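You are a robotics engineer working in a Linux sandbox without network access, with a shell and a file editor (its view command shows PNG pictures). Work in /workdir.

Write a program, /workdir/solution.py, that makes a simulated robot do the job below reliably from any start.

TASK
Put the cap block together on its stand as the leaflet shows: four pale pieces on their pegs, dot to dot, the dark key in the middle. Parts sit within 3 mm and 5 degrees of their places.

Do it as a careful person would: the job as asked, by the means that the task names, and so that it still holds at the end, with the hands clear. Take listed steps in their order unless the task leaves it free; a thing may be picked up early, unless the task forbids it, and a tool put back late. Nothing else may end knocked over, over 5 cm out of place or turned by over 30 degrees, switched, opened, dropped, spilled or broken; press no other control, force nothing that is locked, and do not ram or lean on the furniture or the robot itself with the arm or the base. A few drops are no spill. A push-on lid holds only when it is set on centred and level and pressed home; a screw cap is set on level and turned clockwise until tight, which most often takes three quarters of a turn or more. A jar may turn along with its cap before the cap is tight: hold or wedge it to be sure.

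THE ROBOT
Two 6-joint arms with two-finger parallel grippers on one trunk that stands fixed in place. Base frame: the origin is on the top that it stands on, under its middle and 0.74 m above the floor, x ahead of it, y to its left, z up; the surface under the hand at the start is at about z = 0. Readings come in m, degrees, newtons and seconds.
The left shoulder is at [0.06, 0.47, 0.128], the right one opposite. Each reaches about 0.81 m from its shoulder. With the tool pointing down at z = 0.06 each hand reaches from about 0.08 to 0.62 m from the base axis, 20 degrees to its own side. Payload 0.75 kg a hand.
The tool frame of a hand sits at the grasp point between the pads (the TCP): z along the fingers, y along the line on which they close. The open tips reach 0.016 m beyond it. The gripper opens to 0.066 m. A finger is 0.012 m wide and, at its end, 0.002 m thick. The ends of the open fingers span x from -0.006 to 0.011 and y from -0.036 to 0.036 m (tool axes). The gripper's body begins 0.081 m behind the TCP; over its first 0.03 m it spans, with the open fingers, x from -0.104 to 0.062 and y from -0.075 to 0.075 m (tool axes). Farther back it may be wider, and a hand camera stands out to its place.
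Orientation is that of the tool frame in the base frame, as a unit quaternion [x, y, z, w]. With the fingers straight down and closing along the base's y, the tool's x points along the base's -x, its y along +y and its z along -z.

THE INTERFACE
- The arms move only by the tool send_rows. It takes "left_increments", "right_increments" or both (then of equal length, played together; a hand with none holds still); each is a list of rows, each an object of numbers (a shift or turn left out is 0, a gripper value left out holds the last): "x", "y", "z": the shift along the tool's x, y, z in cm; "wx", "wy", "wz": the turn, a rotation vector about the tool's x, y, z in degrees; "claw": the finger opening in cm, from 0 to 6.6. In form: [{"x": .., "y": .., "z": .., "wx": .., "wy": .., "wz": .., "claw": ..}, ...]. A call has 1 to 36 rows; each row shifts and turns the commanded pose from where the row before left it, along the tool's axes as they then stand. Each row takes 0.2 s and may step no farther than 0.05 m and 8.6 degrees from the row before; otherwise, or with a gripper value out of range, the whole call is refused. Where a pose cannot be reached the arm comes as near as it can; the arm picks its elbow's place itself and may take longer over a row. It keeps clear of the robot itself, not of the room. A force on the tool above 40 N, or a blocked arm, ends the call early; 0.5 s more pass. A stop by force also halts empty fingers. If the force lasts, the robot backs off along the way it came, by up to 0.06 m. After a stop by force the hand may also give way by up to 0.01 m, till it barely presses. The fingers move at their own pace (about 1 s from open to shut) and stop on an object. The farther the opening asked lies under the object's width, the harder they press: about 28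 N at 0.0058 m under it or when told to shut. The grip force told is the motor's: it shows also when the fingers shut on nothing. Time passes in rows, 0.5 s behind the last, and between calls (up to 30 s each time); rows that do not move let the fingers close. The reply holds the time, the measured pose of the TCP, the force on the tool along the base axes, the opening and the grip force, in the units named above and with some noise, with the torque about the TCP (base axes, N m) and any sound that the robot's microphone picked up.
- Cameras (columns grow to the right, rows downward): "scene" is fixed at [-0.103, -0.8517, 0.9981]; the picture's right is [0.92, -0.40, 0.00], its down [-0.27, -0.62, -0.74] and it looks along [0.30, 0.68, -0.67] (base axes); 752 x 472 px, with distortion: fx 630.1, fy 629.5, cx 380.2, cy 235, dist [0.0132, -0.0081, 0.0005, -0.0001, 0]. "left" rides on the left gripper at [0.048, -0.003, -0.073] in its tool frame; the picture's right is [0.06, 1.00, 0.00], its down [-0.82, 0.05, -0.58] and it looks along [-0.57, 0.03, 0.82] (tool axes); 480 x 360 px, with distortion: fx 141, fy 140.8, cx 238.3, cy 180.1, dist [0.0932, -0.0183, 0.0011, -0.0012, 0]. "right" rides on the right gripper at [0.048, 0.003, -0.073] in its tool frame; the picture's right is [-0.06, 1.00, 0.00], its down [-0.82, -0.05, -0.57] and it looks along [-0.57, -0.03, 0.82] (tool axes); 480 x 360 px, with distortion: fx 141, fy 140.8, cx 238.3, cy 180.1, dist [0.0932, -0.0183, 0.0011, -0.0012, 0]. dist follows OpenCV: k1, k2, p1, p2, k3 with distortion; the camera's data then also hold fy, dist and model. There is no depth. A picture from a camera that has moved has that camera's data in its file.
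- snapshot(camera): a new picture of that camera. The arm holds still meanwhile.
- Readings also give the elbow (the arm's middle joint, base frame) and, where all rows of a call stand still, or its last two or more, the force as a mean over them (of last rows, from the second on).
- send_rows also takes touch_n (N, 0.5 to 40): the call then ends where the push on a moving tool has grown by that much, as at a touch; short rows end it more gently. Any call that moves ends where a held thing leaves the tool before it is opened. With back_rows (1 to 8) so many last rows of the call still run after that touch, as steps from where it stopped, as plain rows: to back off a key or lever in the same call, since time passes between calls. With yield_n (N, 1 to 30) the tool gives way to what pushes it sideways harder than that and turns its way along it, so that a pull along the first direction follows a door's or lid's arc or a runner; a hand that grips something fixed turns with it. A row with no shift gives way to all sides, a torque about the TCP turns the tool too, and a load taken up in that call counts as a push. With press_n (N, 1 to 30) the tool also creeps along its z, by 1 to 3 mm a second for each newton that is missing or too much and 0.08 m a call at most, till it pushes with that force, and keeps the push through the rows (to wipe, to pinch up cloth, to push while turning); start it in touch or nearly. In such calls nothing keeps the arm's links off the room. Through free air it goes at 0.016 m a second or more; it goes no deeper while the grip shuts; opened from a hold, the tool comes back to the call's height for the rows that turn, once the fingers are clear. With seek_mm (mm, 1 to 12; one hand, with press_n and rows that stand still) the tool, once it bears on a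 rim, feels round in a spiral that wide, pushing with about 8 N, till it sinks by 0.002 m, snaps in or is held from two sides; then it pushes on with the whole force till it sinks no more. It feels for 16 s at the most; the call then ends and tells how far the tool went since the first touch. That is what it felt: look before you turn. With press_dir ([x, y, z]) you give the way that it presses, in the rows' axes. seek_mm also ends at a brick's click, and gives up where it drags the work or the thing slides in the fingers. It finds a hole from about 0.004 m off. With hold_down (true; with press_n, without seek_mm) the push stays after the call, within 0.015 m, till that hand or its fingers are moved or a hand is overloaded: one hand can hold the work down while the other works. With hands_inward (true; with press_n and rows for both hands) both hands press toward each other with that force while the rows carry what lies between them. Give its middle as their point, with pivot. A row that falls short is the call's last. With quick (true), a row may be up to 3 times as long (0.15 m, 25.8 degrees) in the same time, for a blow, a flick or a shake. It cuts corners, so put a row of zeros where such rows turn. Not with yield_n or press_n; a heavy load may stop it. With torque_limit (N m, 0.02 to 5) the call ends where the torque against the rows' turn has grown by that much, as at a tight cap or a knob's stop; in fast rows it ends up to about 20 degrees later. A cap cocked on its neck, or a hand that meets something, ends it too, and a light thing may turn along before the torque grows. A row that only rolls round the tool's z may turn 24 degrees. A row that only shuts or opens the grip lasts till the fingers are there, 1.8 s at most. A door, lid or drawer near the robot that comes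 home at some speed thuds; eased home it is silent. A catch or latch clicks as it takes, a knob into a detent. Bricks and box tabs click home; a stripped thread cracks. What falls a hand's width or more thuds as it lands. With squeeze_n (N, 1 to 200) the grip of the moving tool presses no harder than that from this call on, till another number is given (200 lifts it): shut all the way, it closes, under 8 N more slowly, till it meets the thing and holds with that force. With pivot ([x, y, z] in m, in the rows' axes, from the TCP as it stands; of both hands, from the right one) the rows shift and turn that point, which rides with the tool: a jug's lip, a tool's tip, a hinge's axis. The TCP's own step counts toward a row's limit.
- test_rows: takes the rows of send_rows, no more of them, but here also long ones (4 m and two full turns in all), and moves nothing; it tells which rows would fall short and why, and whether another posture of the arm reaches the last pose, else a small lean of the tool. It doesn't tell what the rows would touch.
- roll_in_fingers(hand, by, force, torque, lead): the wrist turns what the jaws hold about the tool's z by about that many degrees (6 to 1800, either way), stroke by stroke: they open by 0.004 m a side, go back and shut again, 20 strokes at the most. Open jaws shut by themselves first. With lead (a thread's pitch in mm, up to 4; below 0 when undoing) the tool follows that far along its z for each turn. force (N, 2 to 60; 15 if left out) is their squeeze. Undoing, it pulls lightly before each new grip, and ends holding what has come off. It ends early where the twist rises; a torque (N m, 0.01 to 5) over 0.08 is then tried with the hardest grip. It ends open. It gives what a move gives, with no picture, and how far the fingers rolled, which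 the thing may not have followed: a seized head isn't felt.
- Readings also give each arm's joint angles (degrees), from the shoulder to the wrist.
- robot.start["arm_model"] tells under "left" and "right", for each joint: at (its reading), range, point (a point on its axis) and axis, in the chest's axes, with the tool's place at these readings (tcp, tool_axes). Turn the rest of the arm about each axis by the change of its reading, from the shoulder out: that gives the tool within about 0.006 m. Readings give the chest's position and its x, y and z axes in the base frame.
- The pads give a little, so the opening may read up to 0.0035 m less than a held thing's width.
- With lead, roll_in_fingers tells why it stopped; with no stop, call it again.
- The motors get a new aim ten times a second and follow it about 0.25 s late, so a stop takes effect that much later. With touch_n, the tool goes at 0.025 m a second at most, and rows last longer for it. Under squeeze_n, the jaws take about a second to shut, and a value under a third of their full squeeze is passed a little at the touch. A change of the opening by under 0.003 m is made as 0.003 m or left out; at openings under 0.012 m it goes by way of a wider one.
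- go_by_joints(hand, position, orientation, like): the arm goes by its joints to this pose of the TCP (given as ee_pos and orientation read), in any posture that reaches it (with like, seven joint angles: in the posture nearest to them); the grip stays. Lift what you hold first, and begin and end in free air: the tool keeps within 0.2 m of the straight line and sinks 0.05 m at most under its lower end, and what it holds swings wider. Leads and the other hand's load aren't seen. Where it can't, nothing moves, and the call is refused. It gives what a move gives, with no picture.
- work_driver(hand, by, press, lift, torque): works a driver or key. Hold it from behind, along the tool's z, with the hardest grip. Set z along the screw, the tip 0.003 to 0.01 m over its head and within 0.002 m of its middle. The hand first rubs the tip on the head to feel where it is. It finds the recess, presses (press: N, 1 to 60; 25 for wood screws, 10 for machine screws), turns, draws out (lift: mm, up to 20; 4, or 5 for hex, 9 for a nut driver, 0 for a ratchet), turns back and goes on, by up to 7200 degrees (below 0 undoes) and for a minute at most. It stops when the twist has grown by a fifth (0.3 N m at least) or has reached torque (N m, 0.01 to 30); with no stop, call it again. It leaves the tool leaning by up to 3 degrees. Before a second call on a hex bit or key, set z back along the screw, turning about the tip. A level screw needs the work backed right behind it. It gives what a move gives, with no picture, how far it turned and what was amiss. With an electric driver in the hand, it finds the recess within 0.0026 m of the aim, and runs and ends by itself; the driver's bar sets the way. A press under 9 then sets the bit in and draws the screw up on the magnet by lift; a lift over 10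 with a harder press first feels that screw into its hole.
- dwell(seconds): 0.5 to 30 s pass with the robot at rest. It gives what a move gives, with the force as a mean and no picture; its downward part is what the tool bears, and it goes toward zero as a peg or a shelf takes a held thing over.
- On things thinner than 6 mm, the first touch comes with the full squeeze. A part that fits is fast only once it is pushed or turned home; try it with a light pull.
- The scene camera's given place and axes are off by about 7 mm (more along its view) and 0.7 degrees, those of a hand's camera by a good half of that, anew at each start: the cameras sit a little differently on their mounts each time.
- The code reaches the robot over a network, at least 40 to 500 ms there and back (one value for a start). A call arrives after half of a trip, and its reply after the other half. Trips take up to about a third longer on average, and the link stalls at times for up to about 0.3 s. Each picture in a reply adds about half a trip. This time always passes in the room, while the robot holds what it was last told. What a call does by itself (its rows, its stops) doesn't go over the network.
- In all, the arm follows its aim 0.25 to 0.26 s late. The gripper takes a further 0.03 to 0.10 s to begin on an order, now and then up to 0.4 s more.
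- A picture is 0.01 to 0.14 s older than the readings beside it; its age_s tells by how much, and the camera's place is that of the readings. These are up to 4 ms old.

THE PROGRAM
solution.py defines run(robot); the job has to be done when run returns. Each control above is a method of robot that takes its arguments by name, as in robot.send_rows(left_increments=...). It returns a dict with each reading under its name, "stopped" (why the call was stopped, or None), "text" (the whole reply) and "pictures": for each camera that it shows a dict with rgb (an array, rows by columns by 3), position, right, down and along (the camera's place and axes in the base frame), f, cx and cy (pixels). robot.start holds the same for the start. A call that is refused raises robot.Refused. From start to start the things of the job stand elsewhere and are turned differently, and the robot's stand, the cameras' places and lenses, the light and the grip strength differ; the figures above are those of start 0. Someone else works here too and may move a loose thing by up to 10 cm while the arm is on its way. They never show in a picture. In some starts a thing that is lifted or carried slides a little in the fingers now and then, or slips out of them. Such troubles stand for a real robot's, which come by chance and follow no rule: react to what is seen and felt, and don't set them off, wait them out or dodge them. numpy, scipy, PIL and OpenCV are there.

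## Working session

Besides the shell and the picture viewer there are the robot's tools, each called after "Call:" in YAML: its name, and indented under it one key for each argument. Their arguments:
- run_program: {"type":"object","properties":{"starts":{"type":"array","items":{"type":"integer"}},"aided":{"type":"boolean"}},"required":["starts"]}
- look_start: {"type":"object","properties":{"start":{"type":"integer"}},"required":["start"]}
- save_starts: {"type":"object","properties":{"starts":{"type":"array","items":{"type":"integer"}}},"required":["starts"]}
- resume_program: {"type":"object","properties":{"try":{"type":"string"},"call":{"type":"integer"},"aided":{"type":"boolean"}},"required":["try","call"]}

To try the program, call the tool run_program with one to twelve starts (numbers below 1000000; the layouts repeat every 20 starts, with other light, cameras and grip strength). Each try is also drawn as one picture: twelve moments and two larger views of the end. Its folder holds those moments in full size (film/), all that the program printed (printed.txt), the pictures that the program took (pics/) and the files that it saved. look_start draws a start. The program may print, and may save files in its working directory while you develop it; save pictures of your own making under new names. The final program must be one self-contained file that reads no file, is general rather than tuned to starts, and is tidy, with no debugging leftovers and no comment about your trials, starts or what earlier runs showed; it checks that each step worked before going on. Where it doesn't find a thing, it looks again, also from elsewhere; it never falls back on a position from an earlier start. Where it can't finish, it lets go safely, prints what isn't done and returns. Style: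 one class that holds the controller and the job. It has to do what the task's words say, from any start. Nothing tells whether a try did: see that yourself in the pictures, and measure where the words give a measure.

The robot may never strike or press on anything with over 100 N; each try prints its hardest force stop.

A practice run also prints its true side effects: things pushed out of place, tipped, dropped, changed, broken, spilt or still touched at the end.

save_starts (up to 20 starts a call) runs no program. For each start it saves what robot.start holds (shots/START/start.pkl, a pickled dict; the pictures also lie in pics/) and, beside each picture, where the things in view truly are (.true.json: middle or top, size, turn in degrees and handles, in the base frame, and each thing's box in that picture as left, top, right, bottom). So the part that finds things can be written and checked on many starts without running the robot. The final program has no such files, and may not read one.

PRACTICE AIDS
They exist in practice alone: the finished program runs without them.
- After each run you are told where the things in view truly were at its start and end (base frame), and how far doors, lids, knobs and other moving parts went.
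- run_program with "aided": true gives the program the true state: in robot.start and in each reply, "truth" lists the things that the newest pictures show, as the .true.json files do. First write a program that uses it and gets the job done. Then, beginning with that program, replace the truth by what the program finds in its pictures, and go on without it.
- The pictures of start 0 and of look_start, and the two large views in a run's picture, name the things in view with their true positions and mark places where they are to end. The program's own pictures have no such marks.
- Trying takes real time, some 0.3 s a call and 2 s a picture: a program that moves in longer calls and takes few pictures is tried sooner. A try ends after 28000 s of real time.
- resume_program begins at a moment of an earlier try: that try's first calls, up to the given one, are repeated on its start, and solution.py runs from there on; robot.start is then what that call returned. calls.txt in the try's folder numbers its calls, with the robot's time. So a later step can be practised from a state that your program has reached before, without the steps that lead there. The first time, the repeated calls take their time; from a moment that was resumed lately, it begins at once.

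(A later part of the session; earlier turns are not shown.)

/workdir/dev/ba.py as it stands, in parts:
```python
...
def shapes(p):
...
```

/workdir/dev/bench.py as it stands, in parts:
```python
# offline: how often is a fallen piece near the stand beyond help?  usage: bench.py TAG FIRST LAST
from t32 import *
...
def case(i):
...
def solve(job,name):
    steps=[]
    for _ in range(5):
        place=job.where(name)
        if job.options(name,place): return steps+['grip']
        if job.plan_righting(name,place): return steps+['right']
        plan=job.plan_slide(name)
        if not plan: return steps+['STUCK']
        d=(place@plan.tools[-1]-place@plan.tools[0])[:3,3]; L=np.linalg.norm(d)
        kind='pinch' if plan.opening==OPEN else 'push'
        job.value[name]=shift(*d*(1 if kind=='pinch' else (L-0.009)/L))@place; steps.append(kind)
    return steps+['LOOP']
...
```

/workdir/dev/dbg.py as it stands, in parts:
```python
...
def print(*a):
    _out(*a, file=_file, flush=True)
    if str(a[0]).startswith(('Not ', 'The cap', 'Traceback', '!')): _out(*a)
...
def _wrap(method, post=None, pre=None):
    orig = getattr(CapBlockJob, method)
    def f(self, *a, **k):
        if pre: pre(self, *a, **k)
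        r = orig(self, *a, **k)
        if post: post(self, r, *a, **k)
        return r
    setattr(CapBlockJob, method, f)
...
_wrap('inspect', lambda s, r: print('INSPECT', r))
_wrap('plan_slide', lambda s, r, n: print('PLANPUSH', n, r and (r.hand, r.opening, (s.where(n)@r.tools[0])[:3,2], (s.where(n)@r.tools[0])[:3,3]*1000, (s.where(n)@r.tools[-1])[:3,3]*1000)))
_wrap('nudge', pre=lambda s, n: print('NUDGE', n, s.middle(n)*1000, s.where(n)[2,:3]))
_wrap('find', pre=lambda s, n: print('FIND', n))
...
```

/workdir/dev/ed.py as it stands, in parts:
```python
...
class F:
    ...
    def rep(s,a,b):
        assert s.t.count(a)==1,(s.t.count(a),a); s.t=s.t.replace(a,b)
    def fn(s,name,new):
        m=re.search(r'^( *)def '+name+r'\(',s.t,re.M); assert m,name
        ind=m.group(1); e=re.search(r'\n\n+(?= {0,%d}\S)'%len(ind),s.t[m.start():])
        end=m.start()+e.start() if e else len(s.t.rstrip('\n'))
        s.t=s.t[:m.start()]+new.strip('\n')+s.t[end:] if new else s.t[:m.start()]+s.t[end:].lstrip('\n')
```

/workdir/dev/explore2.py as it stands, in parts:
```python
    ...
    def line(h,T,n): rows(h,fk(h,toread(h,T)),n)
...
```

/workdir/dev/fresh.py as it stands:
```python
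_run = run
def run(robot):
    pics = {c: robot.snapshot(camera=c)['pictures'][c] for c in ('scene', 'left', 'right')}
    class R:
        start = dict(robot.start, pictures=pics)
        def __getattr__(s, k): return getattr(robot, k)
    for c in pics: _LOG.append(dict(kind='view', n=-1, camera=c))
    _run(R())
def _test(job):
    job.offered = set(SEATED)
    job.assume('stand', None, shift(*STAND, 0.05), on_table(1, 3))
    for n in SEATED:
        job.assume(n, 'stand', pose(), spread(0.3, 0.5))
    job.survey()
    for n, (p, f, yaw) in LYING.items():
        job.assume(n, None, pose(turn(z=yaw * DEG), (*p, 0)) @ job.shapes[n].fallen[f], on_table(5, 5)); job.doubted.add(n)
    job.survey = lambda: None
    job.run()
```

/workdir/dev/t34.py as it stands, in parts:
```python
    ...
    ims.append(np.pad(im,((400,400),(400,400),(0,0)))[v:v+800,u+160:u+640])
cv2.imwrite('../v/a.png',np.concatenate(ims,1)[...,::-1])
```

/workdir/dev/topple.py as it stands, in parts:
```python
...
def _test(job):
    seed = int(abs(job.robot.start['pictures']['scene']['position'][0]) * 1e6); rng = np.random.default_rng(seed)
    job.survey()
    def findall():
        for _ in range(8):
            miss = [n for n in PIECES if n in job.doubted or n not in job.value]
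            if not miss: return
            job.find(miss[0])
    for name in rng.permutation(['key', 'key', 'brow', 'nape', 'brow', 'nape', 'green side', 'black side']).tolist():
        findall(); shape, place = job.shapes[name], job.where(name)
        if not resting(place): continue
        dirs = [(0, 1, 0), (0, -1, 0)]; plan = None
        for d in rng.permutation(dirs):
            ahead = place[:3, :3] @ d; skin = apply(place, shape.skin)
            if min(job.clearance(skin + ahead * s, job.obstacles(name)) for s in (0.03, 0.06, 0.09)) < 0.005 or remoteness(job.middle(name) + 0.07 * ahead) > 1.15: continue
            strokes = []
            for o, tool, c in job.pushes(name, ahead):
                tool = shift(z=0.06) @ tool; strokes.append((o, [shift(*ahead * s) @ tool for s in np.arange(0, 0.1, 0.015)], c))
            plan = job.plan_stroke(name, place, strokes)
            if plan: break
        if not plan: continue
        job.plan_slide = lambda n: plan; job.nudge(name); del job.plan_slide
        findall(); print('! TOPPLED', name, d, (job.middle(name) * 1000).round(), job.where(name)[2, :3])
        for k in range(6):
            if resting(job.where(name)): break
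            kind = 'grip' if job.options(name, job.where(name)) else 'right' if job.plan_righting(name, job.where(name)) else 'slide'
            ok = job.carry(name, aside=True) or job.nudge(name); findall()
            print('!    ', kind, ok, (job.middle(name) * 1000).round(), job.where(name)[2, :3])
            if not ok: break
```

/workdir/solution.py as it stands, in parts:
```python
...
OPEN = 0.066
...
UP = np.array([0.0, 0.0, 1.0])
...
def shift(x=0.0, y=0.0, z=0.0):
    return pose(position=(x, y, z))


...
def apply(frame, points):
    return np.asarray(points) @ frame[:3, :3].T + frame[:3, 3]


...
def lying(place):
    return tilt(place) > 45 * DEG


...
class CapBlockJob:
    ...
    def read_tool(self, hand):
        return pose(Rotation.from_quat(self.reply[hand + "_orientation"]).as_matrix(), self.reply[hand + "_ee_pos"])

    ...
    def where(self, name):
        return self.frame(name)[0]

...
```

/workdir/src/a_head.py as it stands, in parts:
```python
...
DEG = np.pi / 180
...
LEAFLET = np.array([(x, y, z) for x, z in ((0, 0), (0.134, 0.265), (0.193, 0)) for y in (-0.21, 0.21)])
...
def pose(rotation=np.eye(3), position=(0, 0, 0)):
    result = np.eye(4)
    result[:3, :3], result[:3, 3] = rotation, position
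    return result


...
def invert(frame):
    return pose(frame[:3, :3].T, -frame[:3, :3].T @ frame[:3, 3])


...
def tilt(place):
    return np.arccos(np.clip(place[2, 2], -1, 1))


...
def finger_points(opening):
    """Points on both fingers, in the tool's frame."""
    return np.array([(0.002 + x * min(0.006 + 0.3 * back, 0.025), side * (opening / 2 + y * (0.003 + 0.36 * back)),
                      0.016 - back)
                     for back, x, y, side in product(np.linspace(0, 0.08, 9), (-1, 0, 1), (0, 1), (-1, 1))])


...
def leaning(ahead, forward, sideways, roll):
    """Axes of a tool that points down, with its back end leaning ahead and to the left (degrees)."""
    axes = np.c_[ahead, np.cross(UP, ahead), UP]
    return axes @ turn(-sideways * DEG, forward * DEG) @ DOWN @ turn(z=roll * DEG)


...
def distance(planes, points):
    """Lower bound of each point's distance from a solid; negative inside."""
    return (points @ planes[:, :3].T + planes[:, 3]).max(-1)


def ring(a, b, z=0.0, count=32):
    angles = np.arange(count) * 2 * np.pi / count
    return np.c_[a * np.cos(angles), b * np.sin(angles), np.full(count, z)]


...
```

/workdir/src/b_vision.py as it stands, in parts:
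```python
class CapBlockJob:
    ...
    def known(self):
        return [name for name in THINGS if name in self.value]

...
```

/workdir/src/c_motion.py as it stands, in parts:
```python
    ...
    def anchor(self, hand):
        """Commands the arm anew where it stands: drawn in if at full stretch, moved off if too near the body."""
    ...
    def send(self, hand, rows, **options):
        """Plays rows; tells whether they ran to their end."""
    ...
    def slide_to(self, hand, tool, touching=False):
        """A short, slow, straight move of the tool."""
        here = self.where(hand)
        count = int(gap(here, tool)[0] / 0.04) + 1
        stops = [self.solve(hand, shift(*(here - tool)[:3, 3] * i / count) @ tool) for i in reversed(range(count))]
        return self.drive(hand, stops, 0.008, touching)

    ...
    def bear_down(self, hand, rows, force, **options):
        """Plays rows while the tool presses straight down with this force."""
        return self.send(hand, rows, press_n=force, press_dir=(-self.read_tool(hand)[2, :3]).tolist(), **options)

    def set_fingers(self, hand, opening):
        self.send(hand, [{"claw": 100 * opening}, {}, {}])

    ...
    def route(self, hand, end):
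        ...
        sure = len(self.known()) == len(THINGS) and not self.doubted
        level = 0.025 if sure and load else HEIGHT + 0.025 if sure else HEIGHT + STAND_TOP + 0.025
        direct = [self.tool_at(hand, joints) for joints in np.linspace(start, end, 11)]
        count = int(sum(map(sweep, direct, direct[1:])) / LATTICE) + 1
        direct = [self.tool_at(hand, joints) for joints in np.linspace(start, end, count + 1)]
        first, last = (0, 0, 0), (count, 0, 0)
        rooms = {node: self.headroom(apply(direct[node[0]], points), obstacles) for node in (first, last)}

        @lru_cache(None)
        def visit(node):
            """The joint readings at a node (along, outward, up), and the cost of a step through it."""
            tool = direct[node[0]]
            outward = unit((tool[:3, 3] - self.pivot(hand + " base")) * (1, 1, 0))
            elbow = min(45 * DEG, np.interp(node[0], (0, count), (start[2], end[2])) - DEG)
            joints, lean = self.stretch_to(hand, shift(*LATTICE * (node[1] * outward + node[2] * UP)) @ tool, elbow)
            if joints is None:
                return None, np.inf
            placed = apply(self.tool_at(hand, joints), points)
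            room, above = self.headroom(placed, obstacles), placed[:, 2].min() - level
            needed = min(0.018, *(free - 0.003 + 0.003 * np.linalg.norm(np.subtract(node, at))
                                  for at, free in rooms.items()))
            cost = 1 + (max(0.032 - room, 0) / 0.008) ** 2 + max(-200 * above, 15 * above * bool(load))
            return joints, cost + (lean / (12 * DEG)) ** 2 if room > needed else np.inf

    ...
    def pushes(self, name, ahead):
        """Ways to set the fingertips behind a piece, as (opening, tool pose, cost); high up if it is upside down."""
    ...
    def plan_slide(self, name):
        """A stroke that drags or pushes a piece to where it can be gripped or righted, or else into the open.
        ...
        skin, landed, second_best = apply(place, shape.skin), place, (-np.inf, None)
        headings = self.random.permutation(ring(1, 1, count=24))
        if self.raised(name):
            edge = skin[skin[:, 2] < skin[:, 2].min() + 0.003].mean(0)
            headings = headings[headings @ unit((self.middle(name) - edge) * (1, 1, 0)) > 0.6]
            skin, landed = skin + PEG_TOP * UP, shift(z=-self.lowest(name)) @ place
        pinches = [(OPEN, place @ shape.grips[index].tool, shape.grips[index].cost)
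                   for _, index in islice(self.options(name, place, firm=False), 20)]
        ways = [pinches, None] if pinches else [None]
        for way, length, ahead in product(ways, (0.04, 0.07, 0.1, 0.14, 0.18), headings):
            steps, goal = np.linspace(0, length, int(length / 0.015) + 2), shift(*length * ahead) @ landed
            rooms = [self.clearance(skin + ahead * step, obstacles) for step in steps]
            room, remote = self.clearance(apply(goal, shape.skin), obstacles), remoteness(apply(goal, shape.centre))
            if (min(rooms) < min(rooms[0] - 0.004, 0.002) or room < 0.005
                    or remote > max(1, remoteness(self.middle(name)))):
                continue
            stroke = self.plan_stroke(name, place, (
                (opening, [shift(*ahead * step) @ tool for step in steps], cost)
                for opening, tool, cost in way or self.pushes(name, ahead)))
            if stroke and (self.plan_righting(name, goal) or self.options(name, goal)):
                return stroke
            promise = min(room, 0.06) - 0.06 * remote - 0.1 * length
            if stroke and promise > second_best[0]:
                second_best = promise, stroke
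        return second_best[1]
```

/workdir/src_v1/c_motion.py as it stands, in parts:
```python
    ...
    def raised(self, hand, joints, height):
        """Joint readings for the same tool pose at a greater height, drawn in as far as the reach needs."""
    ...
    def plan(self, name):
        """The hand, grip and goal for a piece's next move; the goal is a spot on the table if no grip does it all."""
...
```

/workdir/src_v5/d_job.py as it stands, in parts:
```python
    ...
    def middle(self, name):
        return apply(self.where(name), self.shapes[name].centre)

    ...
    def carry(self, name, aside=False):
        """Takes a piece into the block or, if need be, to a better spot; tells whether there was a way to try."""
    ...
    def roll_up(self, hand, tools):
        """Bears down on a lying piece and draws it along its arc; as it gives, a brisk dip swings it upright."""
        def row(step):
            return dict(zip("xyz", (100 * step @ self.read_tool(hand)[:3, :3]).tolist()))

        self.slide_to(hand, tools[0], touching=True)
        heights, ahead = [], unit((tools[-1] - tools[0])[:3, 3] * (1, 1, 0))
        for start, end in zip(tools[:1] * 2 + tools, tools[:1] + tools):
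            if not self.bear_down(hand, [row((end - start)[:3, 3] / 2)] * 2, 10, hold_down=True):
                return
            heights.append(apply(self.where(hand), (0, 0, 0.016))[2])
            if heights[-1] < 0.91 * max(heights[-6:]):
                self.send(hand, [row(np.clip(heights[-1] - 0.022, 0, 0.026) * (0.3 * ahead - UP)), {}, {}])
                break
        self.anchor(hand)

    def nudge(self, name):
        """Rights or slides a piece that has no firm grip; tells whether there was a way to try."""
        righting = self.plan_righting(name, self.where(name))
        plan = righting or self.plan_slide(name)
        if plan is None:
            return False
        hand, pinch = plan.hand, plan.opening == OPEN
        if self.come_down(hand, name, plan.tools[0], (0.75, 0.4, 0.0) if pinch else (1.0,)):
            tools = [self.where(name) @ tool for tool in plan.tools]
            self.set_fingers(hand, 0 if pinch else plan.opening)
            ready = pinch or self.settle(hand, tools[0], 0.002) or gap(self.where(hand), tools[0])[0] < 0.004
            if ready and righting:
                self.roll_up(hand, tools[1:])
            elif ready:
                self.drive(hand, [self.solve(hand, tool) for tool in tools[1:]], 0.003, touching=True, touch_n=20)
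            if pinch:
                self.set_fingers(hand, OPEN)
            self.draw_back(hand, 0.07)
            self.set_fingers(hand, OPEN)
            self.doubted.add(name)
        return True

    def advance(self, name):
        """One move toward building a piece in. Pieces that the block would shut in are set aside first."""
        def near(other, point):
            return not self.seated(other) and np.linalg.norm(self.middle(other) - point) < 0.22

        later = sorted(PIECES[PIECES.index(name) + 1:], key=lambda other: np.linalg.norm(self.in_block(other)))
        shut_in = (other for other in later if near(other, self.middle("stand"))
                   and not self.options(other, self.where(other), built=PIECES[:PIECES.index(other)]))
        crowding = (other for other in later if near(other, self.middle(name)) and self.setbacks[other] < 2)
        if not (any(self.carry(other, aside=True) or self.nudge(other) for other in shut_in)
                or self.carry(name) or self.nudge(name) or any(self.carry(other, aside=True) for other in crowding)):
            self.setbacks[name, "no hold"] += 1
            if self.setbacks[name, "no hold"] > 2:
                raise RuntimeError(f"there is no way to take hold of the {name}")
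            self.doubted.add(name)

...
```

```bash
cd /workdir/src; export OMP_NUM_THREADS=1; PYTHONPATH=../dev python3 - <<'E'
from ed import F
with F('c_motion.py') as f:
    f.rep('''    def set_fingers(self''','''    def row(self, hand, step):
        """The row that shifts the tool by a step along the base's axes."""
        return dict(zip("xyz", (100 * step @ self.read_tool(hand)[:3, :3]).tolist()))

    def set_fingers(self''')
    f.rep('''        ways = [pinches, None] if pinches else [None]
''','''        ways = [lambda *_: pinches, self.pushes] + [self.drags] * lying(place)
''')
    f.rep('''                for opening, tool, cost in way or self.pushes(name, ahead)))
''','''                for opening, tool, cost in way(name, ahead)))
            if stroke:
                stroke.pressed = way == self.drags
''')
with F('d_job.py') as f:
    f.rep('''        def row(step):
            return dict(zip("xyz", (100 * step @ self.read_tool(hand)[:3, :3]).tolist()))

''','')
    f.rep("[row((end - start)[:3, 3] / 2)]","[self.row(hand, (end - start)[:3, 3] / 2)]")
    f.rep('''                self.send(hand, [row(np.clip(heights[-1] - 0.022, 0, 0.026) * (0.3 * ahead - UP)), {}, {}])
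''','''                dip = np.clip(heights[-1] - 0.022, 0, 0.026) * (0.3 * ahead - UP)
                self.send(hand, [self.row(hand, dip), {}, {}])
''')
    f.rep('''    def nudge(self, name):''','''    def drag(self, hand, tools):
        """Bears down on a lying piece and draws it over the table."""
        self.slide_to(hand, shift(z=-0.006) @ tools[0], touching=True)
        rows = [self.row(hand, (tools[1] - tools[0])[:3, 3] / 3)] * 3 * len(tools[1:])
        if self.bear_down(hand, [{}] * 4 + rows, 10):
            self.anchor(hand)

    def nudge(self, name):''')
    f.rep('''            elif ready:
''','''            elif ready and plan.pressed:
                self.drag(hand, tools)
            elif ready:
''')
E
cd ..; cat >> dev/dbg.py <<'E'
_wrap('drag', lambda s, r, h, t: print('! DRAG from', (apply(t[0], (0, 0, .016)) * 1000).round(), 'to', (apply(t[-1], (0, 0, .016)) * 1000).round(), 'ended', (apply(s.where(h), (0, 0, .016)) * 1000).round()))
E
sed -i "s/_wrap('nudge', pre=lambda s, n: print('NUDGE'/_wrap('nudge', pre=lambda s, n: print('! NUDGE'/" dev/dbg.py
./build.sh; cat dev/fresh.py >> solution.py; echo "SEATED, STAND, LYING = ('brow', 'nape'), (0.235, 0.02), {'green side': ((0.083, 0.077), 1, 0)}" >> solution.py
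```

```text
1702 solution.py
```

Call:
resume_program:
  try: "058_start930199"
  call: 141
  aided: true

```text
start 930199: the program ran to its end; ended at 478 s after 43 calls; force stops 0; side effects: none; picture: runs/063_start930199/film.png
truly, at the start (base frame, m): brow piece middle [0.11, 0.222, 0.044], turned -36.0 degrees; nape piece middle [0.284, -0.29, 0.043], turned -47.0 degrees; side piece middle [0.248, -0.167, 0.043], turned -89.0 degrees; side piece middle [0.348, 0.394, 0.043], turned -171.0 degrees; block key middle [0.336, 0.109, 0.044], turned -176.0 degrees; cap block leaflet middle [0.565, 0.01, 0.133], turned -90.0 degrees
truly, at the end (base frame, m): brow piece middle [0.177, 0.02, 0.094], turned -90.0 degrees; nape piece middle [0.292, 0.02, 0.093], turned -90.0 degrees; side piece middle [0.083, 0.077, 0.023], turned 72.0 degrees; side piece middle [0.348, 0.394, 0.043], turned -171.0 degrees; block key middle [0.336, 0.109, 0.044], turned -176.0 degrees
! NUDGE green side [82.7  75.57 22.91] [ 0.25 -0.95 -0.19]
Not done: can't multiply sequence by non-int of type 'numpy.bool'.
Not in the block: green side, black side, key.
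cpu 18
```

```bash
cd /workdir; sed -i 's/ways = \[lambda \*_: pinches, self.pushes\] + \[self.drags\] \* lying(place)/ways = [lambda *_: pinches, self.pushes] + ([self.drags] if lying(place) else [])/' src/c_motion.py
./build.sh; cat dev/fresh.py >> solution.py; echo "SEATED, STAND, LYING = ('brow', 'nape'), (0.235, 0.02), {'green side': ((0.083, 0.077), 1, 0)}" >> solution.py
```

```text
1702 solution.py
```

Call:
resume_program:
  try: "058_start930199"
  call: 141
  aided: true

```text
start 930199: the program ran to its end; ended at 1491 s after 451 calls; force stops 0; side effects: none; picture: runs/064_start930199/film.png
truly, at the start (base frame, m): brow piece middle [0.11, 0.222, 0.044], turned -36.0 degrees; nape piece middle [0.284, -0.29, 0.043], turned -47.0 degrees; side piece middle [0.248, -0.167, 0.043], turned -89.0 degrees; side piece middle [0.348, 0.394, 0.043], turned -171.0 degrees; block key middle [0.336, 0.109, 0.044], turned -176.0 degrees; cap block leaflet middle [0.565, 0.01, 0.133], turned -90.0 degrees
truly, at the end (base frame, m): brow piece middle [0.177, 0.02, 0.094], turned -90.0 degrees; nape piece middle [0.292, 0.02, 0.093], turned -90.0 degrees; side piece middle [0.235, 0.073, 0.093], turned -90.0 degrees; side piece middle [0.234, -0.032, 0.093], turned -90.0 degrees; block key middle [0.234, 0.02, 0.094], turned -90.0 degrees
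! NUDGE green side [82.67 76.63 22.95] [ 0.25 -0.95 -0.19]
! DRAG from [77. 67. 61.] to [127. 153.  60.] ended [126. 157.  12.]
! NUDGE green side [85.14 78.44 22.88] [ 0.26 -0.95 -0.19]
! DRAG from [82. 67. 61.] to [108. 164.  61.] ended [107. 167.  11.]
! NUDGE green side [84.42 82.63 22.62] [ 0.25 -0.95 -0.19]
! DRAG from [78. 72. 60.] to [128. 159.  60.] ended [129. 163.  10.]
! NUDGE green side [86.87 86.01 22.74] [ 0.26 -0.95 -0.19]
! DRAG from [87. 74. 60.] to [ 87. 174.  61.] ended [ 89. 177.  17.]
! NUDGE green side [86.84 92.   22.81] [ 0.26 -0.95 -0.18]
! DRAG from [81. 82. 60.] to [116. 142.  60.] ended [116. 147.  27.]
! NUDGE green side [86.29 94.7  22.64] [ 0.26 -0.95 -0.19]
! DRAG from [80. 84. 60.] to [115. 145.  60.] ended [115. 148.  28.]
! NUDGE green side [87.43 96.82 22.52] [ 0.25 -0.95 -0.19]
! DRAG from [84. 85. 60.] to [102. 153.  61.] ended [101. 156.  30.]
! NUDGE green side [89.47 98.63 22.4 ] [ 0.26 -0.95 -0.19]
! DRAG from [86. 87. 60.] to [104. 155.  60.] ended [104. 157.  31.]
! NUDGE green side [ 90.94 102.    22.59] [ 0.25 -0.95 -0.19]
! DRAG from [91. 90. 60.] to [ 91. 160.  60.] ended [ 92. 162.  31.]
! NUDGE green side [ 92.63 105.69  22.73] [ 0.27 -0.95 -0.18]
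! DRAG from [92. 94. 61.] to [ 92. 164.  61.] ended [ 93. 166.  31.]
! NUDGE green side [ 94.02 109.64  22.9 ] [ 0.27 -0.94 -0.19]
! DRAG from [94. 98. 61.] to [ 94. 168.  61.] ended [ 94. 169.  33.]
! NUDGE green side [ 94.37 113.8   22.57] [ 0.25 -0.95 -0.18]
! DRAG from [ 97. 102.  60.] to [ 79. 170.  60.] ended [ 82. 170.  32.]
! NUDGE green side [ 94.7  116.63  22.55] [ 0.25 -0.95 -0.19]
! DRAG from [ 98. 105.  60.] to [ 80. 173.  60.] ended [ 82. 174.  32.]
! NUDGE green side [ 95.04 118.99  22.49] [ 0.25 -0.95 -0.19]
! DRAG from [ 95. 107.  60.] to [ 95. 177.  60.] ended [ 96. 178.  32.]
! NUDGE green side [ 96.11 122.02  22.74] [ 0.24 -0.95 -0.18]
! DRAG from [ 99. 111.  60.] to [ 81. 178.  60.] ended [ 82. 179.  33.]
! NUDGE green side [ 97.17 126.14  22.67] [ 0.25 -0.95 -0.18]
! DRAG from [100. 115.  60.] to [ 82. 182.  60.] ended [ 84. 184.  31.]
! NUDGE green side [ 97.86 129.87  22.38] [ 0.25 -0.95 -0.18]
! NUDGE green side [157.9  230.87  19.27] [-0.05 -0.9  -0.43]
The cap block is together.
cpu 230
```

```bash
cd /workdir; cp src_v5/c_motion.py src_v5/d_job.py src/; sed -i "/_wrap('drag'/d" dev/dbg.py; cp dev/final_v5.py solution.py; cd dev; export OMP_NUM_THREADS=1; time python3 t33.py
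```

```text
green side 75 0 Counter() Counter() Counter()
    []
green side 90 1 Counter({0.028: 1}) Counter({-40: 1}) Counter({90: 1})
    [(0.04, 'r', 0.024, 0.028, -40.0, -20.0, 90.0)]
green side 105 7 Counter({0.028: 7}) Counter({-5: 6, -40: 1}) Counter({90: 5, 45: 2})
    [(0.06, 'r', 0.024, 0.028, -5.0, 0.0, 90.0), (0.06, 'l', 0.024, 0.028, -5.0, 0.0, 90.0), (0.05, 'r', 0.0, 0.028, -5.0, 0.0, 90.0), (0.05, 'l', 0.0, 0.028, -5.0, 0.0, 90.0), (0.04, 'r', 0.024, 0.028, -5.0, 0.0, 45.0), (0.04, 'r', 0.024, 0.028, -40.0, 0.0, 90.0), (0.04, 'l', 0.024, 0.028, -5.0, 0.0, 45.0)]
key 90 82 Counter({0.028: 55, 0.01: 27}) Counter({-40: 37, -20: 31, -5: 14}) Counter({-135: 15, 90: 11, 135: 11, -90: 11, 45: 10, 0: 10, -180: 8, -45: 6})
    [(0.1, 'r', 0.024, 0.028, -5.0, 0.0, 90.0), (0.1, 'r', 0.024, 0.028, -20.0, 0.0, 45.0), (0.1, 'r', 0.0, 0.028, -20.0, 0.0, 45.0), (0.09, 'r', 0.024, 0.028, -5.0, 0.0, 45.0), (0.09, 'r', 0.024, 0.028, -20.0, 0.0, 90.0), (0.09, 'r', 0.0, 0.028, -5.0, 0.0, 90.0), (0.09, 'r', 0.0, 0.028, -5.0, 0.0, 45.0), (0.09, 'l', 0.0, 0.028, -5.0, 0.0, 90.0)]
key 105 83 Counter({0.028: 66, 0.01: 17}) Counter({-20: 34, -40: 23, -60: 14, -5: 12}) Counter({90: 15, 0: 14, 45: 13, 135: 11, -90: 10, -135: 9, -180: 6, -45: 5})
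    [(0.09, 'r', 0.024, 0.028, -20.0, 20.0, -90.0), (0.09, 'r', 0.024, 0.028, -40.0, 0.0, 45.0), (0.09, 'r', 0.0, 0.028, -40.0, 0.0, 45.0), (0.09, 'r', 0.0, 0.028, -60.0, 0.0, 45.0), (0.08, 'r', 0.024, 0.028, -5.0, 0.0, 90.0), (0.08, 'r', 0.024, 0.028, -20.0, 0.0, 45.0), (0.08, 'r', 0.024, 0.028, -60.0, 0.0, 135.0), (0.08, 'r', 0.024, 0.028, -60.0, 0.0, 90.0)]
key -90 3 Counter({0.028: 2, 0.01: 1}) Counter({-40: 3}) Counter({90: 3})
    [(0.05, 'l', 0.024, 0.028, -40.0, -20.0, 90.0), (0.04, 'l', 0.0, 0.028, -40.0, -20.0, 90.0), (0.04, 'l', 0.0, 0.01, -40.0, -20.0, 90.0)]
key -105 3 Counter({0.028: 3}) Counter({-20: 3}) Counter({90: 2, -90: 1})
    [(0.05, 'l', 0.024, 0.028, -20.0, -20.0, 90.0), (0.05, 'l', 0.0, 0.028, -20.0, -20.0, 90.0), (0.04, 'l', 0.024, 0.028, -20.0, -20.0, -90.0)]
real	0m26.424s
user	0m20.385s
sys	0m5.775s
```

```bash
cd /workdir/dev; export OMP_NUM_THREADS=1; python3 - <<'E'
s=open('bench.py').read()
s=s.replace("""        plan=job.plan_slide(name)
""","""        if tilt(place)>150*DEG: return steps+['upside']
        plan=job.plan_slide(name)
""").replace("for _ in range(5):","for _ in range(6):")
open('bench.py','w').write(s)
E
(timeout 570 python3 bench.py B 0 300 > bB0.txt 2>&1 &) ; timeout 570 python3 bench.py B 300 600 > bB1.txt 2>&1; sleep 8; cat bB?.txt | wc -l; cat bB?.txt | grep "STUCK\|LOOP\|Error"
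```

```text
572
4 key [111.  29.] [-174.    9.] [-1.   0.   0.1] push push push push push push LOOP 33
18 green side [121.  83.] [-114.  113.] [0. 1. 0.] STUCK 3
26 green side [180. 121.] [ -5. 151.] [ 0.  -1.  -0.2] STUCK 3
32 nape [108. -42.] [-127.  -62.] [ 1.   0.  -0.1] STUCK 5
36 nape [ 76. -91.] [-159.  -11.] [ 1.   0.  -0.1] STUCK 3
53 brow [198. -29.] [-137.  -99.] [0. 1. 0.] STUCK 6
65 brow [ 430. -133.] [145. -53.] [ 0. -1.  0.] STUCK 4
67 green side [344. 132.] [109. 112.] [ 0.  -1.  -0.2] push push STUCK 3
89 black side [ 486. -138.] [ 151. -108.] [ 0.   1.  -0.2] push push push push push push LOOP 10
114 black side [484. 145.] [149. 125.] [ 0.   1.  -0.2] STUCK 0
140 black side [ 455. -108.] [ 120. -128.] [ 0.   1.  -0.2] push push push push push push LOOP 14
143 green side [489.  -3.] [154. -23.] [ 0.  -1.  -0.2] push push push push push push LOOP 7
163 key [495.  48.] [160.  28.] [-1.   0.   0.1] push STUCK 6
185 nape [108. -62.] [-177.   18.] [ 1.   0.  -0.1] STUCK 3
192 black side [418.  51.] [183.  31.] [ 0.   1.  -0.2] STUCK 1
195 brow [496.  14.] [161.  94.] [ 0.9  0.  -0.4] push push push push push push LOOP 9
336 key [ 65. -89.] [-170.   -9.] [-1.   0.   0.1] STUCK 2
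346 nape [ 45. -99.] [-140.  -69.] [0. 1. 0.] STUCK 2
347 green side [ 92. -92.] [-143. -112.] [0. 1. 0.] STUCK 3
394 key [476.  87.] [141.  67.] [ 0. -1.  0.] push push push push push push LOOP 18
413 brow [502. 191.] [167. 121.] [ 0.9  0.  -0.4] push push push push push push LOOP 13
414 green side [481. 106.] [146.  86.] [0. 1. 0.] STUCK 1
444 key [419. 136.] [134. 116.] [ 0. -1.  0.] STUCK 7
487 black side [431.  54.] [196.  34.] [ 0.   1.  -0.2] STUCK 1
504 brow [ 345. -125.] [  60. -145.] [0. 1. 0.] push push STUCK 2
506 green side [173. 122.] [-12. 152.] [ 0.  -1.  -0.2] STUCK 3
544 green side [ 367. -143.] [  82. -163.] [ 0.  -1.  -0.2] STUCK 3
553 black side [498. 165.] [163.  95.] [ 0.   1.  -0.2] push STUCK 1
560 green side [486. 127.] [151. 107.] [0. 1. 0.] push STUCK 1
562 black side [333. 201.] [148. 131.] [ 0. -1.  0.] push push push push push push LOOP 13
563 nape [481. 130.] [146. 110.] [ 0. -1.  0.] STUCK 0
```

```bash
cd /workdir/dev; export OMP_NUM_THREADS=1; cat > t36.py <<'E'
from bench import *
ims=[]
for i in map(int,sys.argv[1].split(',')):
    job,name=case(i); k=400; im=np.full((300,320,3),255,np.uint8)
    px=lambda p:np.int32(np.c_[160-p[:,1]*k,275-p[:,0]*k])
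    cv2.polylines(im,[px(ring(.055,.055))],True,(0,0,0))
    if job.leaflet is not None: cv2.polylines(im,[cv2.convexHull(px(apply(job.leaflet,LEAFLET)))],True,(0,0,200))
    for n in job.known():
        P=cv2.convexHull(px(apply(job.where(n),job.shapes[n].corners)))
        if n==name: cv2.fillPoly(im,[P],(255,120,0)); c=job.middle(n); cv2.line(im,*map(tuple,px(np.array([c,c+0.05*job.where(n)[:3,2]])).tolist()),(0,0,0))
        else: cv2.polylines(im,[P],True,(0,130,0) if n!='stand' else (90,90,90))
    cv2.putText(im,f'{i} {name}',(4,14),0,.5,(0,0,0)); im[:,-1]=0; im[-1]=0; ims.append(im)
while len(ims)%6: ims.append(ims[0]*0)
cv2.imwrite('../v/a.png',np.concatenate([np.concatenate(ims[j:j+6],1) for j in range(0,len(ims),6)])[...,::-1])
E
L=$(cat bB?.txt | grep "STUCK\|LOOP" | cut -d' ' -f1 | head -30 | paste -sd,); echo $L > stuck.txt; python3 t36.py $L
```

```text
(no output)
```

View /workdir/v/a.png

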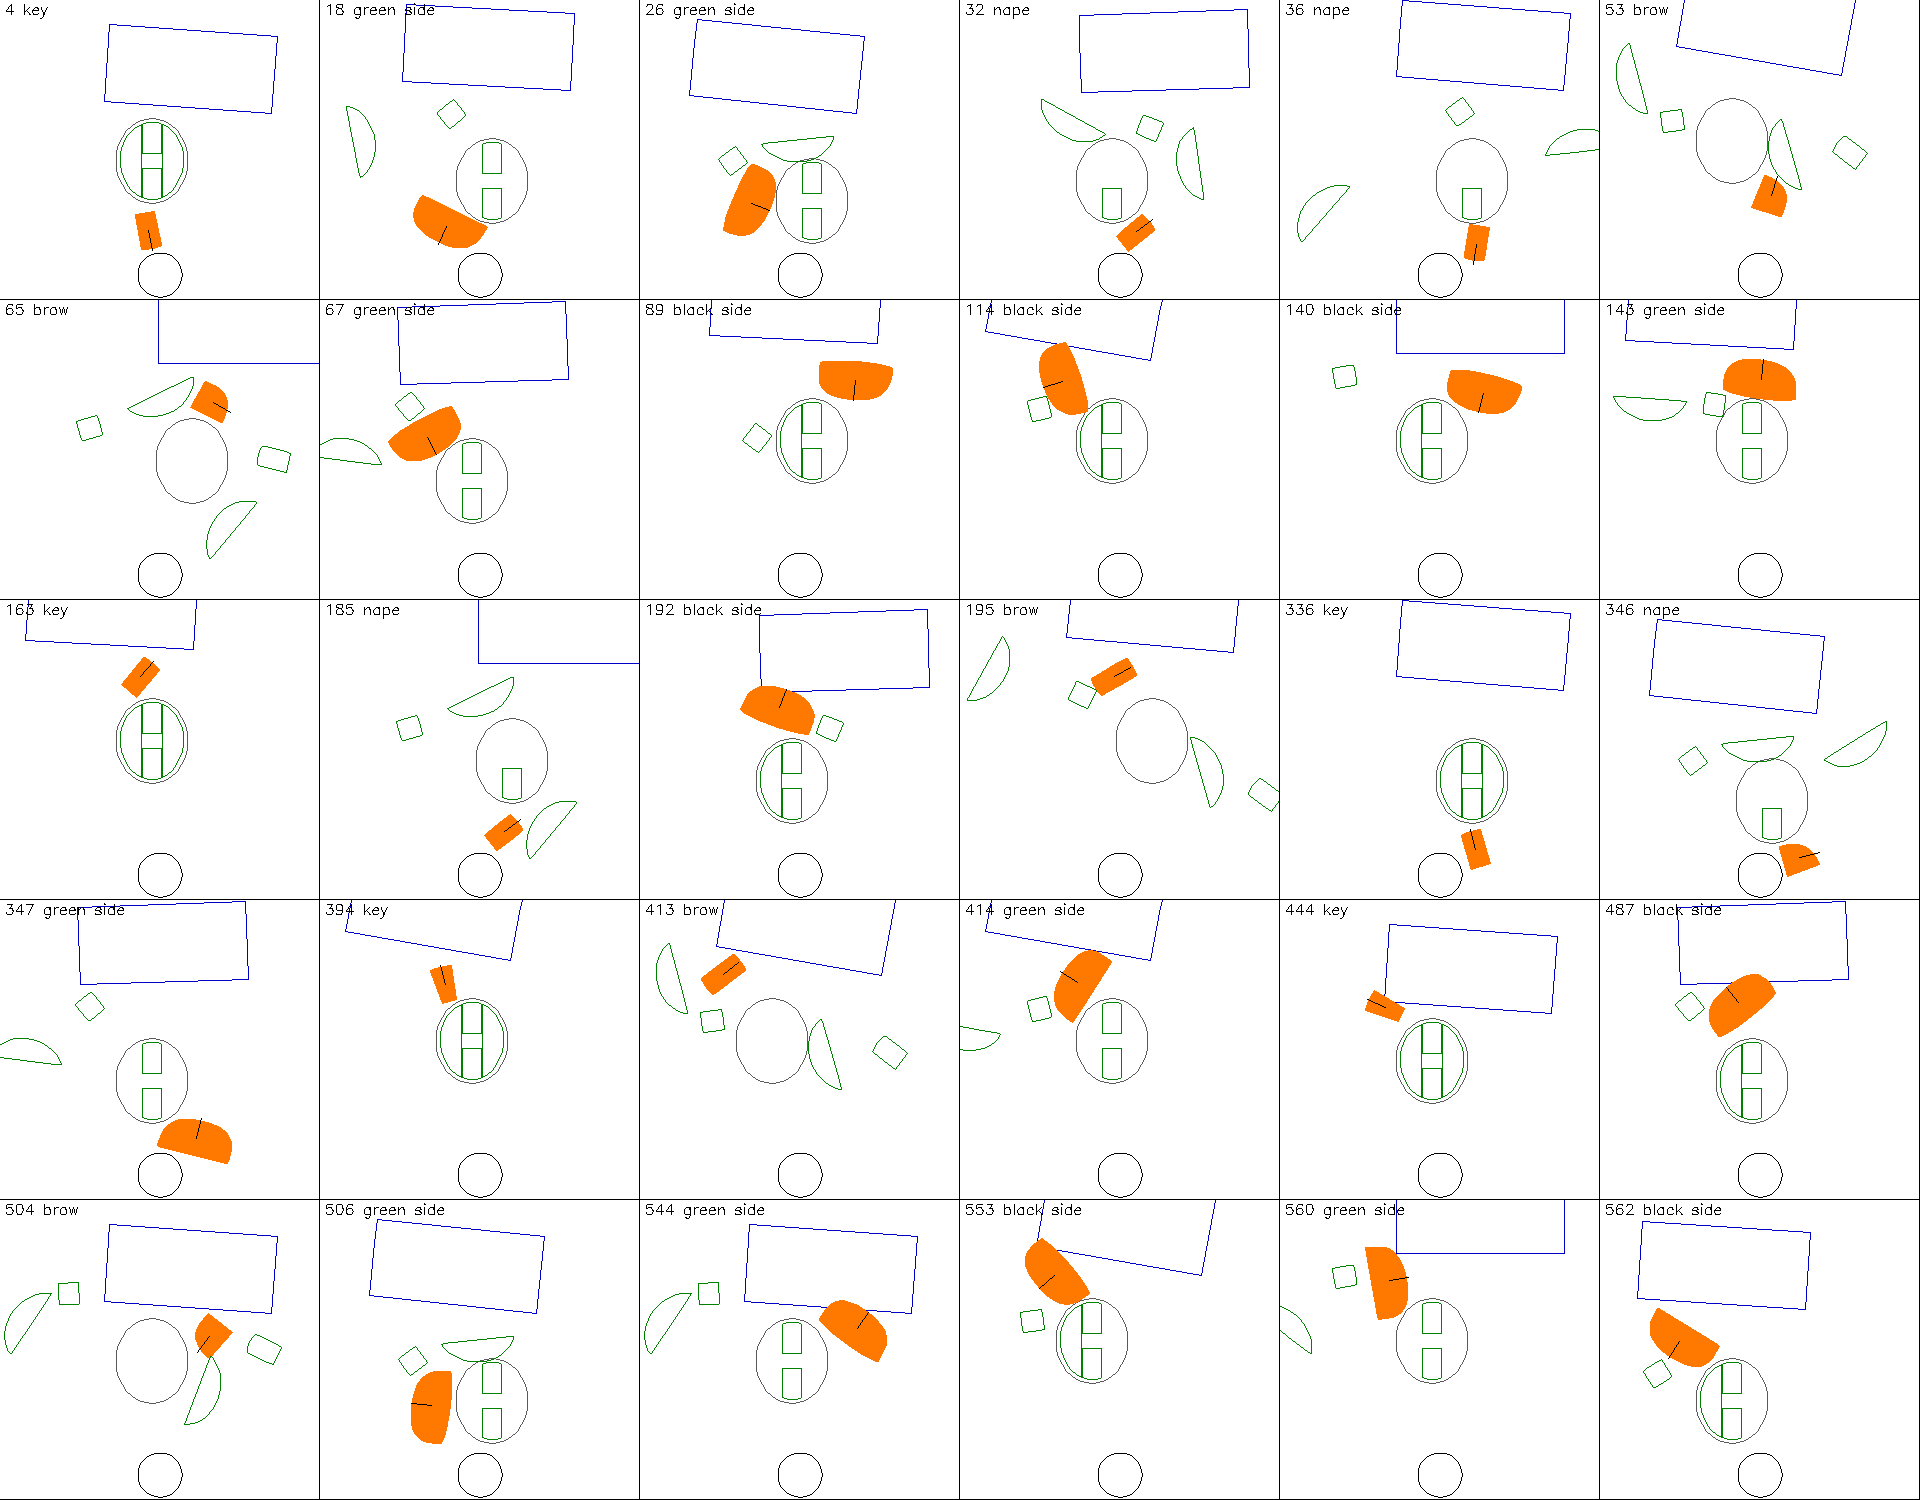

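```bash
cd /workdir/src; export OMP_NUM_THREADS=1; PYTHONPATH=../dev python3 - <<'E'
from ed import F
with F('c_motion.py') as f:
    f.fn('pushes','''
    def pushes(self, name, ahead, cramped):
        """Ways to set the fingertips behind a piece, as (opening, tool pose, cost); high up if it is upside down.

        For cramped places there are more of them, also higher up and off the piece's middle.
        """
        shape, place = self.shapes[name], self.where(name)
        height = self.middle(name)[2] if self.raised(name) else 0.07 if tilt(place) > 150 * DEG else 0.01
        ways = product([(0.024, 0), (0.024, 180), (0, 90), (0, -90)], (-20, -5, 15), (0, 20, -20), [0])
        if cramped:
            height = max(height, 0.028)
            ways = product(product([0], range(-180, 180, 45)), (-45, -25, -5, 15), (0, 15, -15, 30, -30),
                           (0, 0.018, -0.018))
        for (opening, roll), *leans, aside in ways:
            point = self.middle(name) * (1, 1, 0) + height * UP + aside * np.cross(UP, ahead)
            tool = pose(leaning(ahead, *leans, roll), point) @ shift(z=-0.016)
            points = apply(tool, finger_points(opening)) - np.arange(0, 0.2, 0.004)[:, None, None] * ahead
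            clear = distance(shape.planes, apply(invert(place), points)).min(1) > 0.008
            cost = 0.02 * leans[0] + (opening == 0) + 100 * abs(aside)
            yield opening, shift(*-0.004 * clear.argmax() * ahead) @ tool, cost
''')
    f.rep('''        ways = [pinches, None] if pinches else [None]
''','''        ways = [lambda _: pinches] + [lru_cache(None)(lambda a, c=c: list(self.pushes(name, np.array(a), c))) for c in (False, True)]
''')
    f.rep("way or self.pushes(name, ahead)","way(tuple(ahead))")
E
cd ../dev; python3 - <<'E'
s=open('bench.py').read()
s=s.replace("steps.append(kind)","steps.append(kind[:2]+str((job.middle(name)[:2]*1000).round().astype(int).tolist()).replace(' ',''))")
open('bench.py','w').write(s)
E
(timeout 570 python3 bench.py C 4,18,32,36,185,336,346,347,53,65,26,506 > bC0.txt 2>&1 &) ; timeout 570 python3 bench.py C 89,140,143,163,394,444,544,553,560,562,504 > bC1.txt 2>&1; sleep 8; cat bC?.txt
```

```text
4 key [111.  29.] [-174.    9.] [-1.   0.   0.1] pu[111,90] grip 20
18 green side [121.  83.] [-114.  113.] [0. 1. 0.] pu[121,114] pu[91,122] right 7
32 nape [108. -42.] [-127.  -62.] [ 1.   0.  -0.1] pu[108,-73] grip 7
36 nape [ 76. -91.] [-159.  -11.] [ 1.   0.  -0.1] pu[76,-122] pu[85,-152] grip 11
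185 nape [108. -62.] [-177.   18.] [ 1.   0.  -0.1] pu[124,-35] pu[139,-9] right 6
336 key [ 65. -89.] [-170.   -9.] [-1.   0.   0.1] pu[57,-119] pu[80,-207] grip 42
346 nape [ 45. -99.] [-140.  -69.] [0. 1. 0.] STUCK 12
347 green side [ 92. -92.] [-143. -112.] [0. 1. 0.] pu[92,-123] right 5
53 brow [198. -29.] [-137.  -99.] [0. 1. 0.] pu[182,-2] right 13
65 brow [ 430. -133.] [145. -53.] [ 0. -1.  0.] pu[430,-194] pu[400,-202] right 23
26 green side [180. 121.] [ -5. 151.] [ 0.  -1.  -0.2] pu[127,151] right 9
506 green side [173. 122.] [-12. 152.] [ 0.  -1.  -0.2] pu[94,168] pu[109,195] pu[140,195] right 27
89 black side [ 486. -138.] [ 151. -108.] [ 0.   1.  -0.2] pu[443,-181] pu[416,-197] right 15
140 black side [ 455. -108.] [ 120. -128.] [ 0.   1.  -0.2] pu[412,-151] pu[382,-159] right 33
143 green side [489.  -3.] [154. -23.] [ 0.  -1.  -0.2] pu[489,-94] pu[473,-153] pu[451,-174] right 21
163 key [495.  48.] [160.  28.] [-1.   0.   0.1] pu[479,107] pu[415,171] grip 20
394 key [476.  87.] [141.  67.] [ 0. -1.  0.] pu[476,148] right 15
444 key [419. 136.] [134. 116.] [ 0. -1.  0.] pu[419,267] right 31
544 green side [ 367. -143.] [  82. -163.] [ 0.  -1.  -0.2] pu[337,-196] right 10
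553 black side [498. 165.] [163.  95.] [ 0.   1.  -0.2] pu[490,195] STUCK 4
560 green side [486. 127.] [151. 107.] [0. 1. 0.] pu[459,143] STUCK 6
562 black side [333. 201.] [148. 131.] [ 0. -1.  0.] pu[341,231] pu[341,200] pu[341,231] pu[341,200] pu[341,231] pu[341,200] LOOP 57
504 brow [ 345. -125.] [  60. -145.] [0. 1. 0.] pu[345,-156] pu[353,-126] pu[345,-156] pu[353,-126] pu[345,-156] pu[353,-126] LOOP 30
```

```bash
cd /workdir/src; export OMP_NUM_THREADS=1; PYTHONPATH=../dev python3 - <<'E'
from ed import F
with F('c_motion.py') as f:
    a=f.t.index("        ways = [lambda _: pinches]"); b=f.t.index("            steps, goal = np.linspace(0, length")
    f.t=f.t[:a]+'''
        @lru_cache(None)
        def holds(way, heading):
            return pinches if way == "pinch" else list(self.pushes(name, headings[heading], way == "cramped"))

        for way, length, (heading, ahead) in product(("pinch", "push", "cramped"), (0.04, 0.07, 0.1, 0.14, 0.18),
                                                     enumerate(headings)):
'''+f.t[b:]
    f.rep("way(tuple(ahead))","holds(way, heading)")
    f.rep("promise = min(room, 0.06) - 0.06 * remote - 0.1 * length","promise = min(room, 0.06) - 0.06 * remote - 0.1 * length - 0.01 * (way == \"cramped\")")
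with F('d_job.py') as f:
    f.rep('''        hand, pinch = plan.hand, plan.opening == OPEN
''','''        hand, pinch = plan.hand, plan.opening == OPEN
        self.setbacks[name, "nudged"] += 1
''')
    f.rep('''        crowding = (other for other in later if near(other, self.middle(name)) and self.setbacks[other] < 2)
        if not (any(self.carry(other, aside=True) or self.nudge(other) for other in shut_in)
                or self.carry(name) or self.nudge(name) or any(self.carry(other, aside=True) for other in crowding)):
''','''        making_room = (self.carry(other, aside=True) for other in later
                       if near(other, self.middle(name)) and self.setbacks[other] < 2)
        if not (any(self.carry(other, aside=True) or self.nudge(other) for other in shut_in) or self.carry(name)
                or self.setbacks[name, "nudged"] > 3 and any(making_room) or self.nudge(name) or any(making_room)):
''')
E
diff ../src_v5/c_motion.py c_motion.py; cd ..; sed -i 's/job.pushes(name, ahead)/job.pushes(name, ahead, False)/' dev/topple.py
sed -i "s/_wrap('plan_slide', lambda s, r, n: print('PLANPUSH'/_wrap('plan_slide', lambda s, r, n: print('! PLANPUSH'/" dev/dbg.py
./build.sh; cat dev/fresh.py >> solution.py; echo "SEATED, STAND, LYING = ('brow', 'nape'), (0.235, 0.02), {'green side': ((0.083, 0.077), 1, 0)}" >> solution.py
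```

```text
325,326c325,329
<     def pushes(self, name, ahead):
<         """Ways to set the fingertips behind a piece, as (opening, tool pose, cost); high up if it is upside down."""
---
>     def pushes(self, name, ahead, cramped):
>         """Ways to set the fingertips behind a piece, as (opening, tool pose, cost); high up if it is upside down.
> 
>         For cramped places there are more of them, also higher up and off the piece's middle.
>         """
329,331c332,339
<         fingers = (0.024, 0), (0.024, 180), (0, 90), (0, -90)
<         for (opening, roll), *leans in product(fingers, (-20, -5, 15), (0, 20, -20)):
<             tool = pose(leaning(ahead, *leans, roll), (*self.middle(name)[:2], height)) @ shift(z=-0.016)
---
>         ways = product([(0.024, 0), (0.024, 180), (0, 90), (0, -90)], (-20, -5, 15), (0, 20, -20), [0])
>         if cramped:
>             height = max(height, 0.028)
>             ways = product(product([0], range(-180, 180, 45)), (-45, -25, -5, 15), (0, 15, -15, 30, -30),
>                            (0, 0.018, -0.018))
>         for (opening, roll), *leans, aside in ways:
>             point = self.middle(name) * (1, 1, 0) + height * UP + aside * np.cross(UP, ahead)
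>             tool = pose(leaning(ahead, *leans, roll), point) @ shift(z=-0.016)
334c342,343
<             yield opening, shift(*-0.004 * clear.argmax() * ahead) @ tool, 0.02 * leans[0] + (opening == 0)
---
>             cost = 0.02 * leans[0] + (opening == 0) + 100 * abs(aside)
>             yield opening, shift(*-0.004 * clear.argmax() * ahead) @ tool, cost
350,351c359,365
<         ways = [pinches, None] if pinches else [None]
<         for way, length, ahead in product(ways, (0.04, 0.07, 0.1, 0.14, 0.18), headings):
---
> 
>         @lru_cache(None)
>         def holds(way, heading):
>             return pinches if way == "pinch" else list(self.pushes(name, headings[heading], way == "cramped"))
> 
>         for way, length, (heading, ahead) in product(("pinch", "push", "cramped"), (0.04, 0.07, 0.1, 0.14, 0.18),
>                                                      enumerate(headings)):
360c374
<                 for opening, tool, cost in way or self.pushes(name, ahead)))
---
>                 for opening, tool, cost in holds(way, heading)))
363c377
<             promise = min(room, 0.06) - 0.06 * remote - 0.1 * length
---
>             promise = min(room, 0.06) - 0.06 * remote - 0.1 * length - 0.01 * (way == "cramped")
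1694 solution.py
```

Call:
resume_program:
  try: "058_start930199"
  call: 141
  aided: true

```text
start 930199: the program ran to its end; ended at 1213 s after 345 calls; force stops 0; side effects: none; picture: runs/065_start930199/film.png
truly, at the start (base frame, m): brow piece middle [0.11, 0.222, 0.044], turned -36.0 degrees; nape piece middle [0.284, -0.29, 0.043], turned -47.0 degrees; side piece middle [0.248, -0.167, 0.043], turned -89.0 degrees; side piece middle [0.348, 0.394, 0.043], turned -171.0 degrees; block key middle [0.336, 0.109, 0.044], turned -176.0 degrees; cap block leaflet middle [0.565, 0.01, 0.133], turned -90.0 degrees
truly, at the end (base frame, m): brow piece middle [0.177, 0.02, 0.094], turned -90.0 degrees; nape piece middle [0.292, 0.02, 0.093], turned -90.0 degrees; side piece middle [0.235, 0.073, 0.093], turned -90.0 degrees; side piece middle [0.235, -0.033, 0.093], turned -90.0 degrees; block key middle [0.234, 0.02, 0.094], turned -91.0 degrees
! NUDGE green side [82.86 76.43 22.51] [ 0.25 -0.95 -0.19]
! PLANPUSH green side ('right', 0, array([ 0.  ,  0.42, -0.91]), array([100.86, -26.33,  42.5 ]), array([100.86,  13.67,  42.5 ]))
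! NUDGE green side [76.5  97.9  23.14] [ 0.25 -0.95 -0.19]
! PLANPUSH green side ('left', 0, array([ 0.41, -0.29, -0.86]), array([20.41, 78.57, 41.8 ]), array([ 91.12, 149.28,  41.8 ]))
! NUDGE green side [134.39 122.1   25.33] [ 0.25 -0.96 -0.1 ]
! PLANPUSH green side ('left', 0.024, array([-0.24, -0.41, -0.88]), array([223.19, 151.44,  24.09]), array([184.55, 141.09,  24.09]))
! NUDGE green side [122.23 119.99  22.56] [ 0.26 -0.94 -0.2 ]
! PLANPUSH green side ('left', 0, array([-0.34, -0.34, -0.88]), array([195.59, 125.35,  24.09]), array([155.59, 125.35,  24.09]))
! NUDGE green side [ 98.87 114.31  22.59] [ 0.25 -0.95 -0.2 ]
! PLANPUSH green side ('left', 0, array([ 0.41, -0.29, -0.86]), array([28.64, 80.83, 41.8 ]), array([ 56.92, 109.12,  41.8 ]))
! NUDGE green side [109.26 114.86  21.2 ] [ 0.11 -0.94 -0.32]
! PLANPUSH green side ('right', 0, array([ 0.  , -0.26, -0.97]), array([91.26, -9.  , 43.45]), array([91.26, 31.  , 43.45]))
! NUDGE green side [111.49 125.36  18.49] [-0.05 -0.9  -0.43]
! PLANPUSH green side ('left', 0, array([ 0.02,  0.08, -1.  ]), array([100.56,  15.04,  43.94]), array([110.91,  53.67,  43.94]))
! NUDGE green side [114.63 147.45  18.42] [-0.05 -0.9  -0.44]
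! NUDGE green side [113.74 148.3   18.17] [-0.05 -0.9  -0.43]
! NUDGE green side [113.97 148.98  18.09] [-0.04 -0.9  -0.44]
The cap block is together.
cpu 157
```

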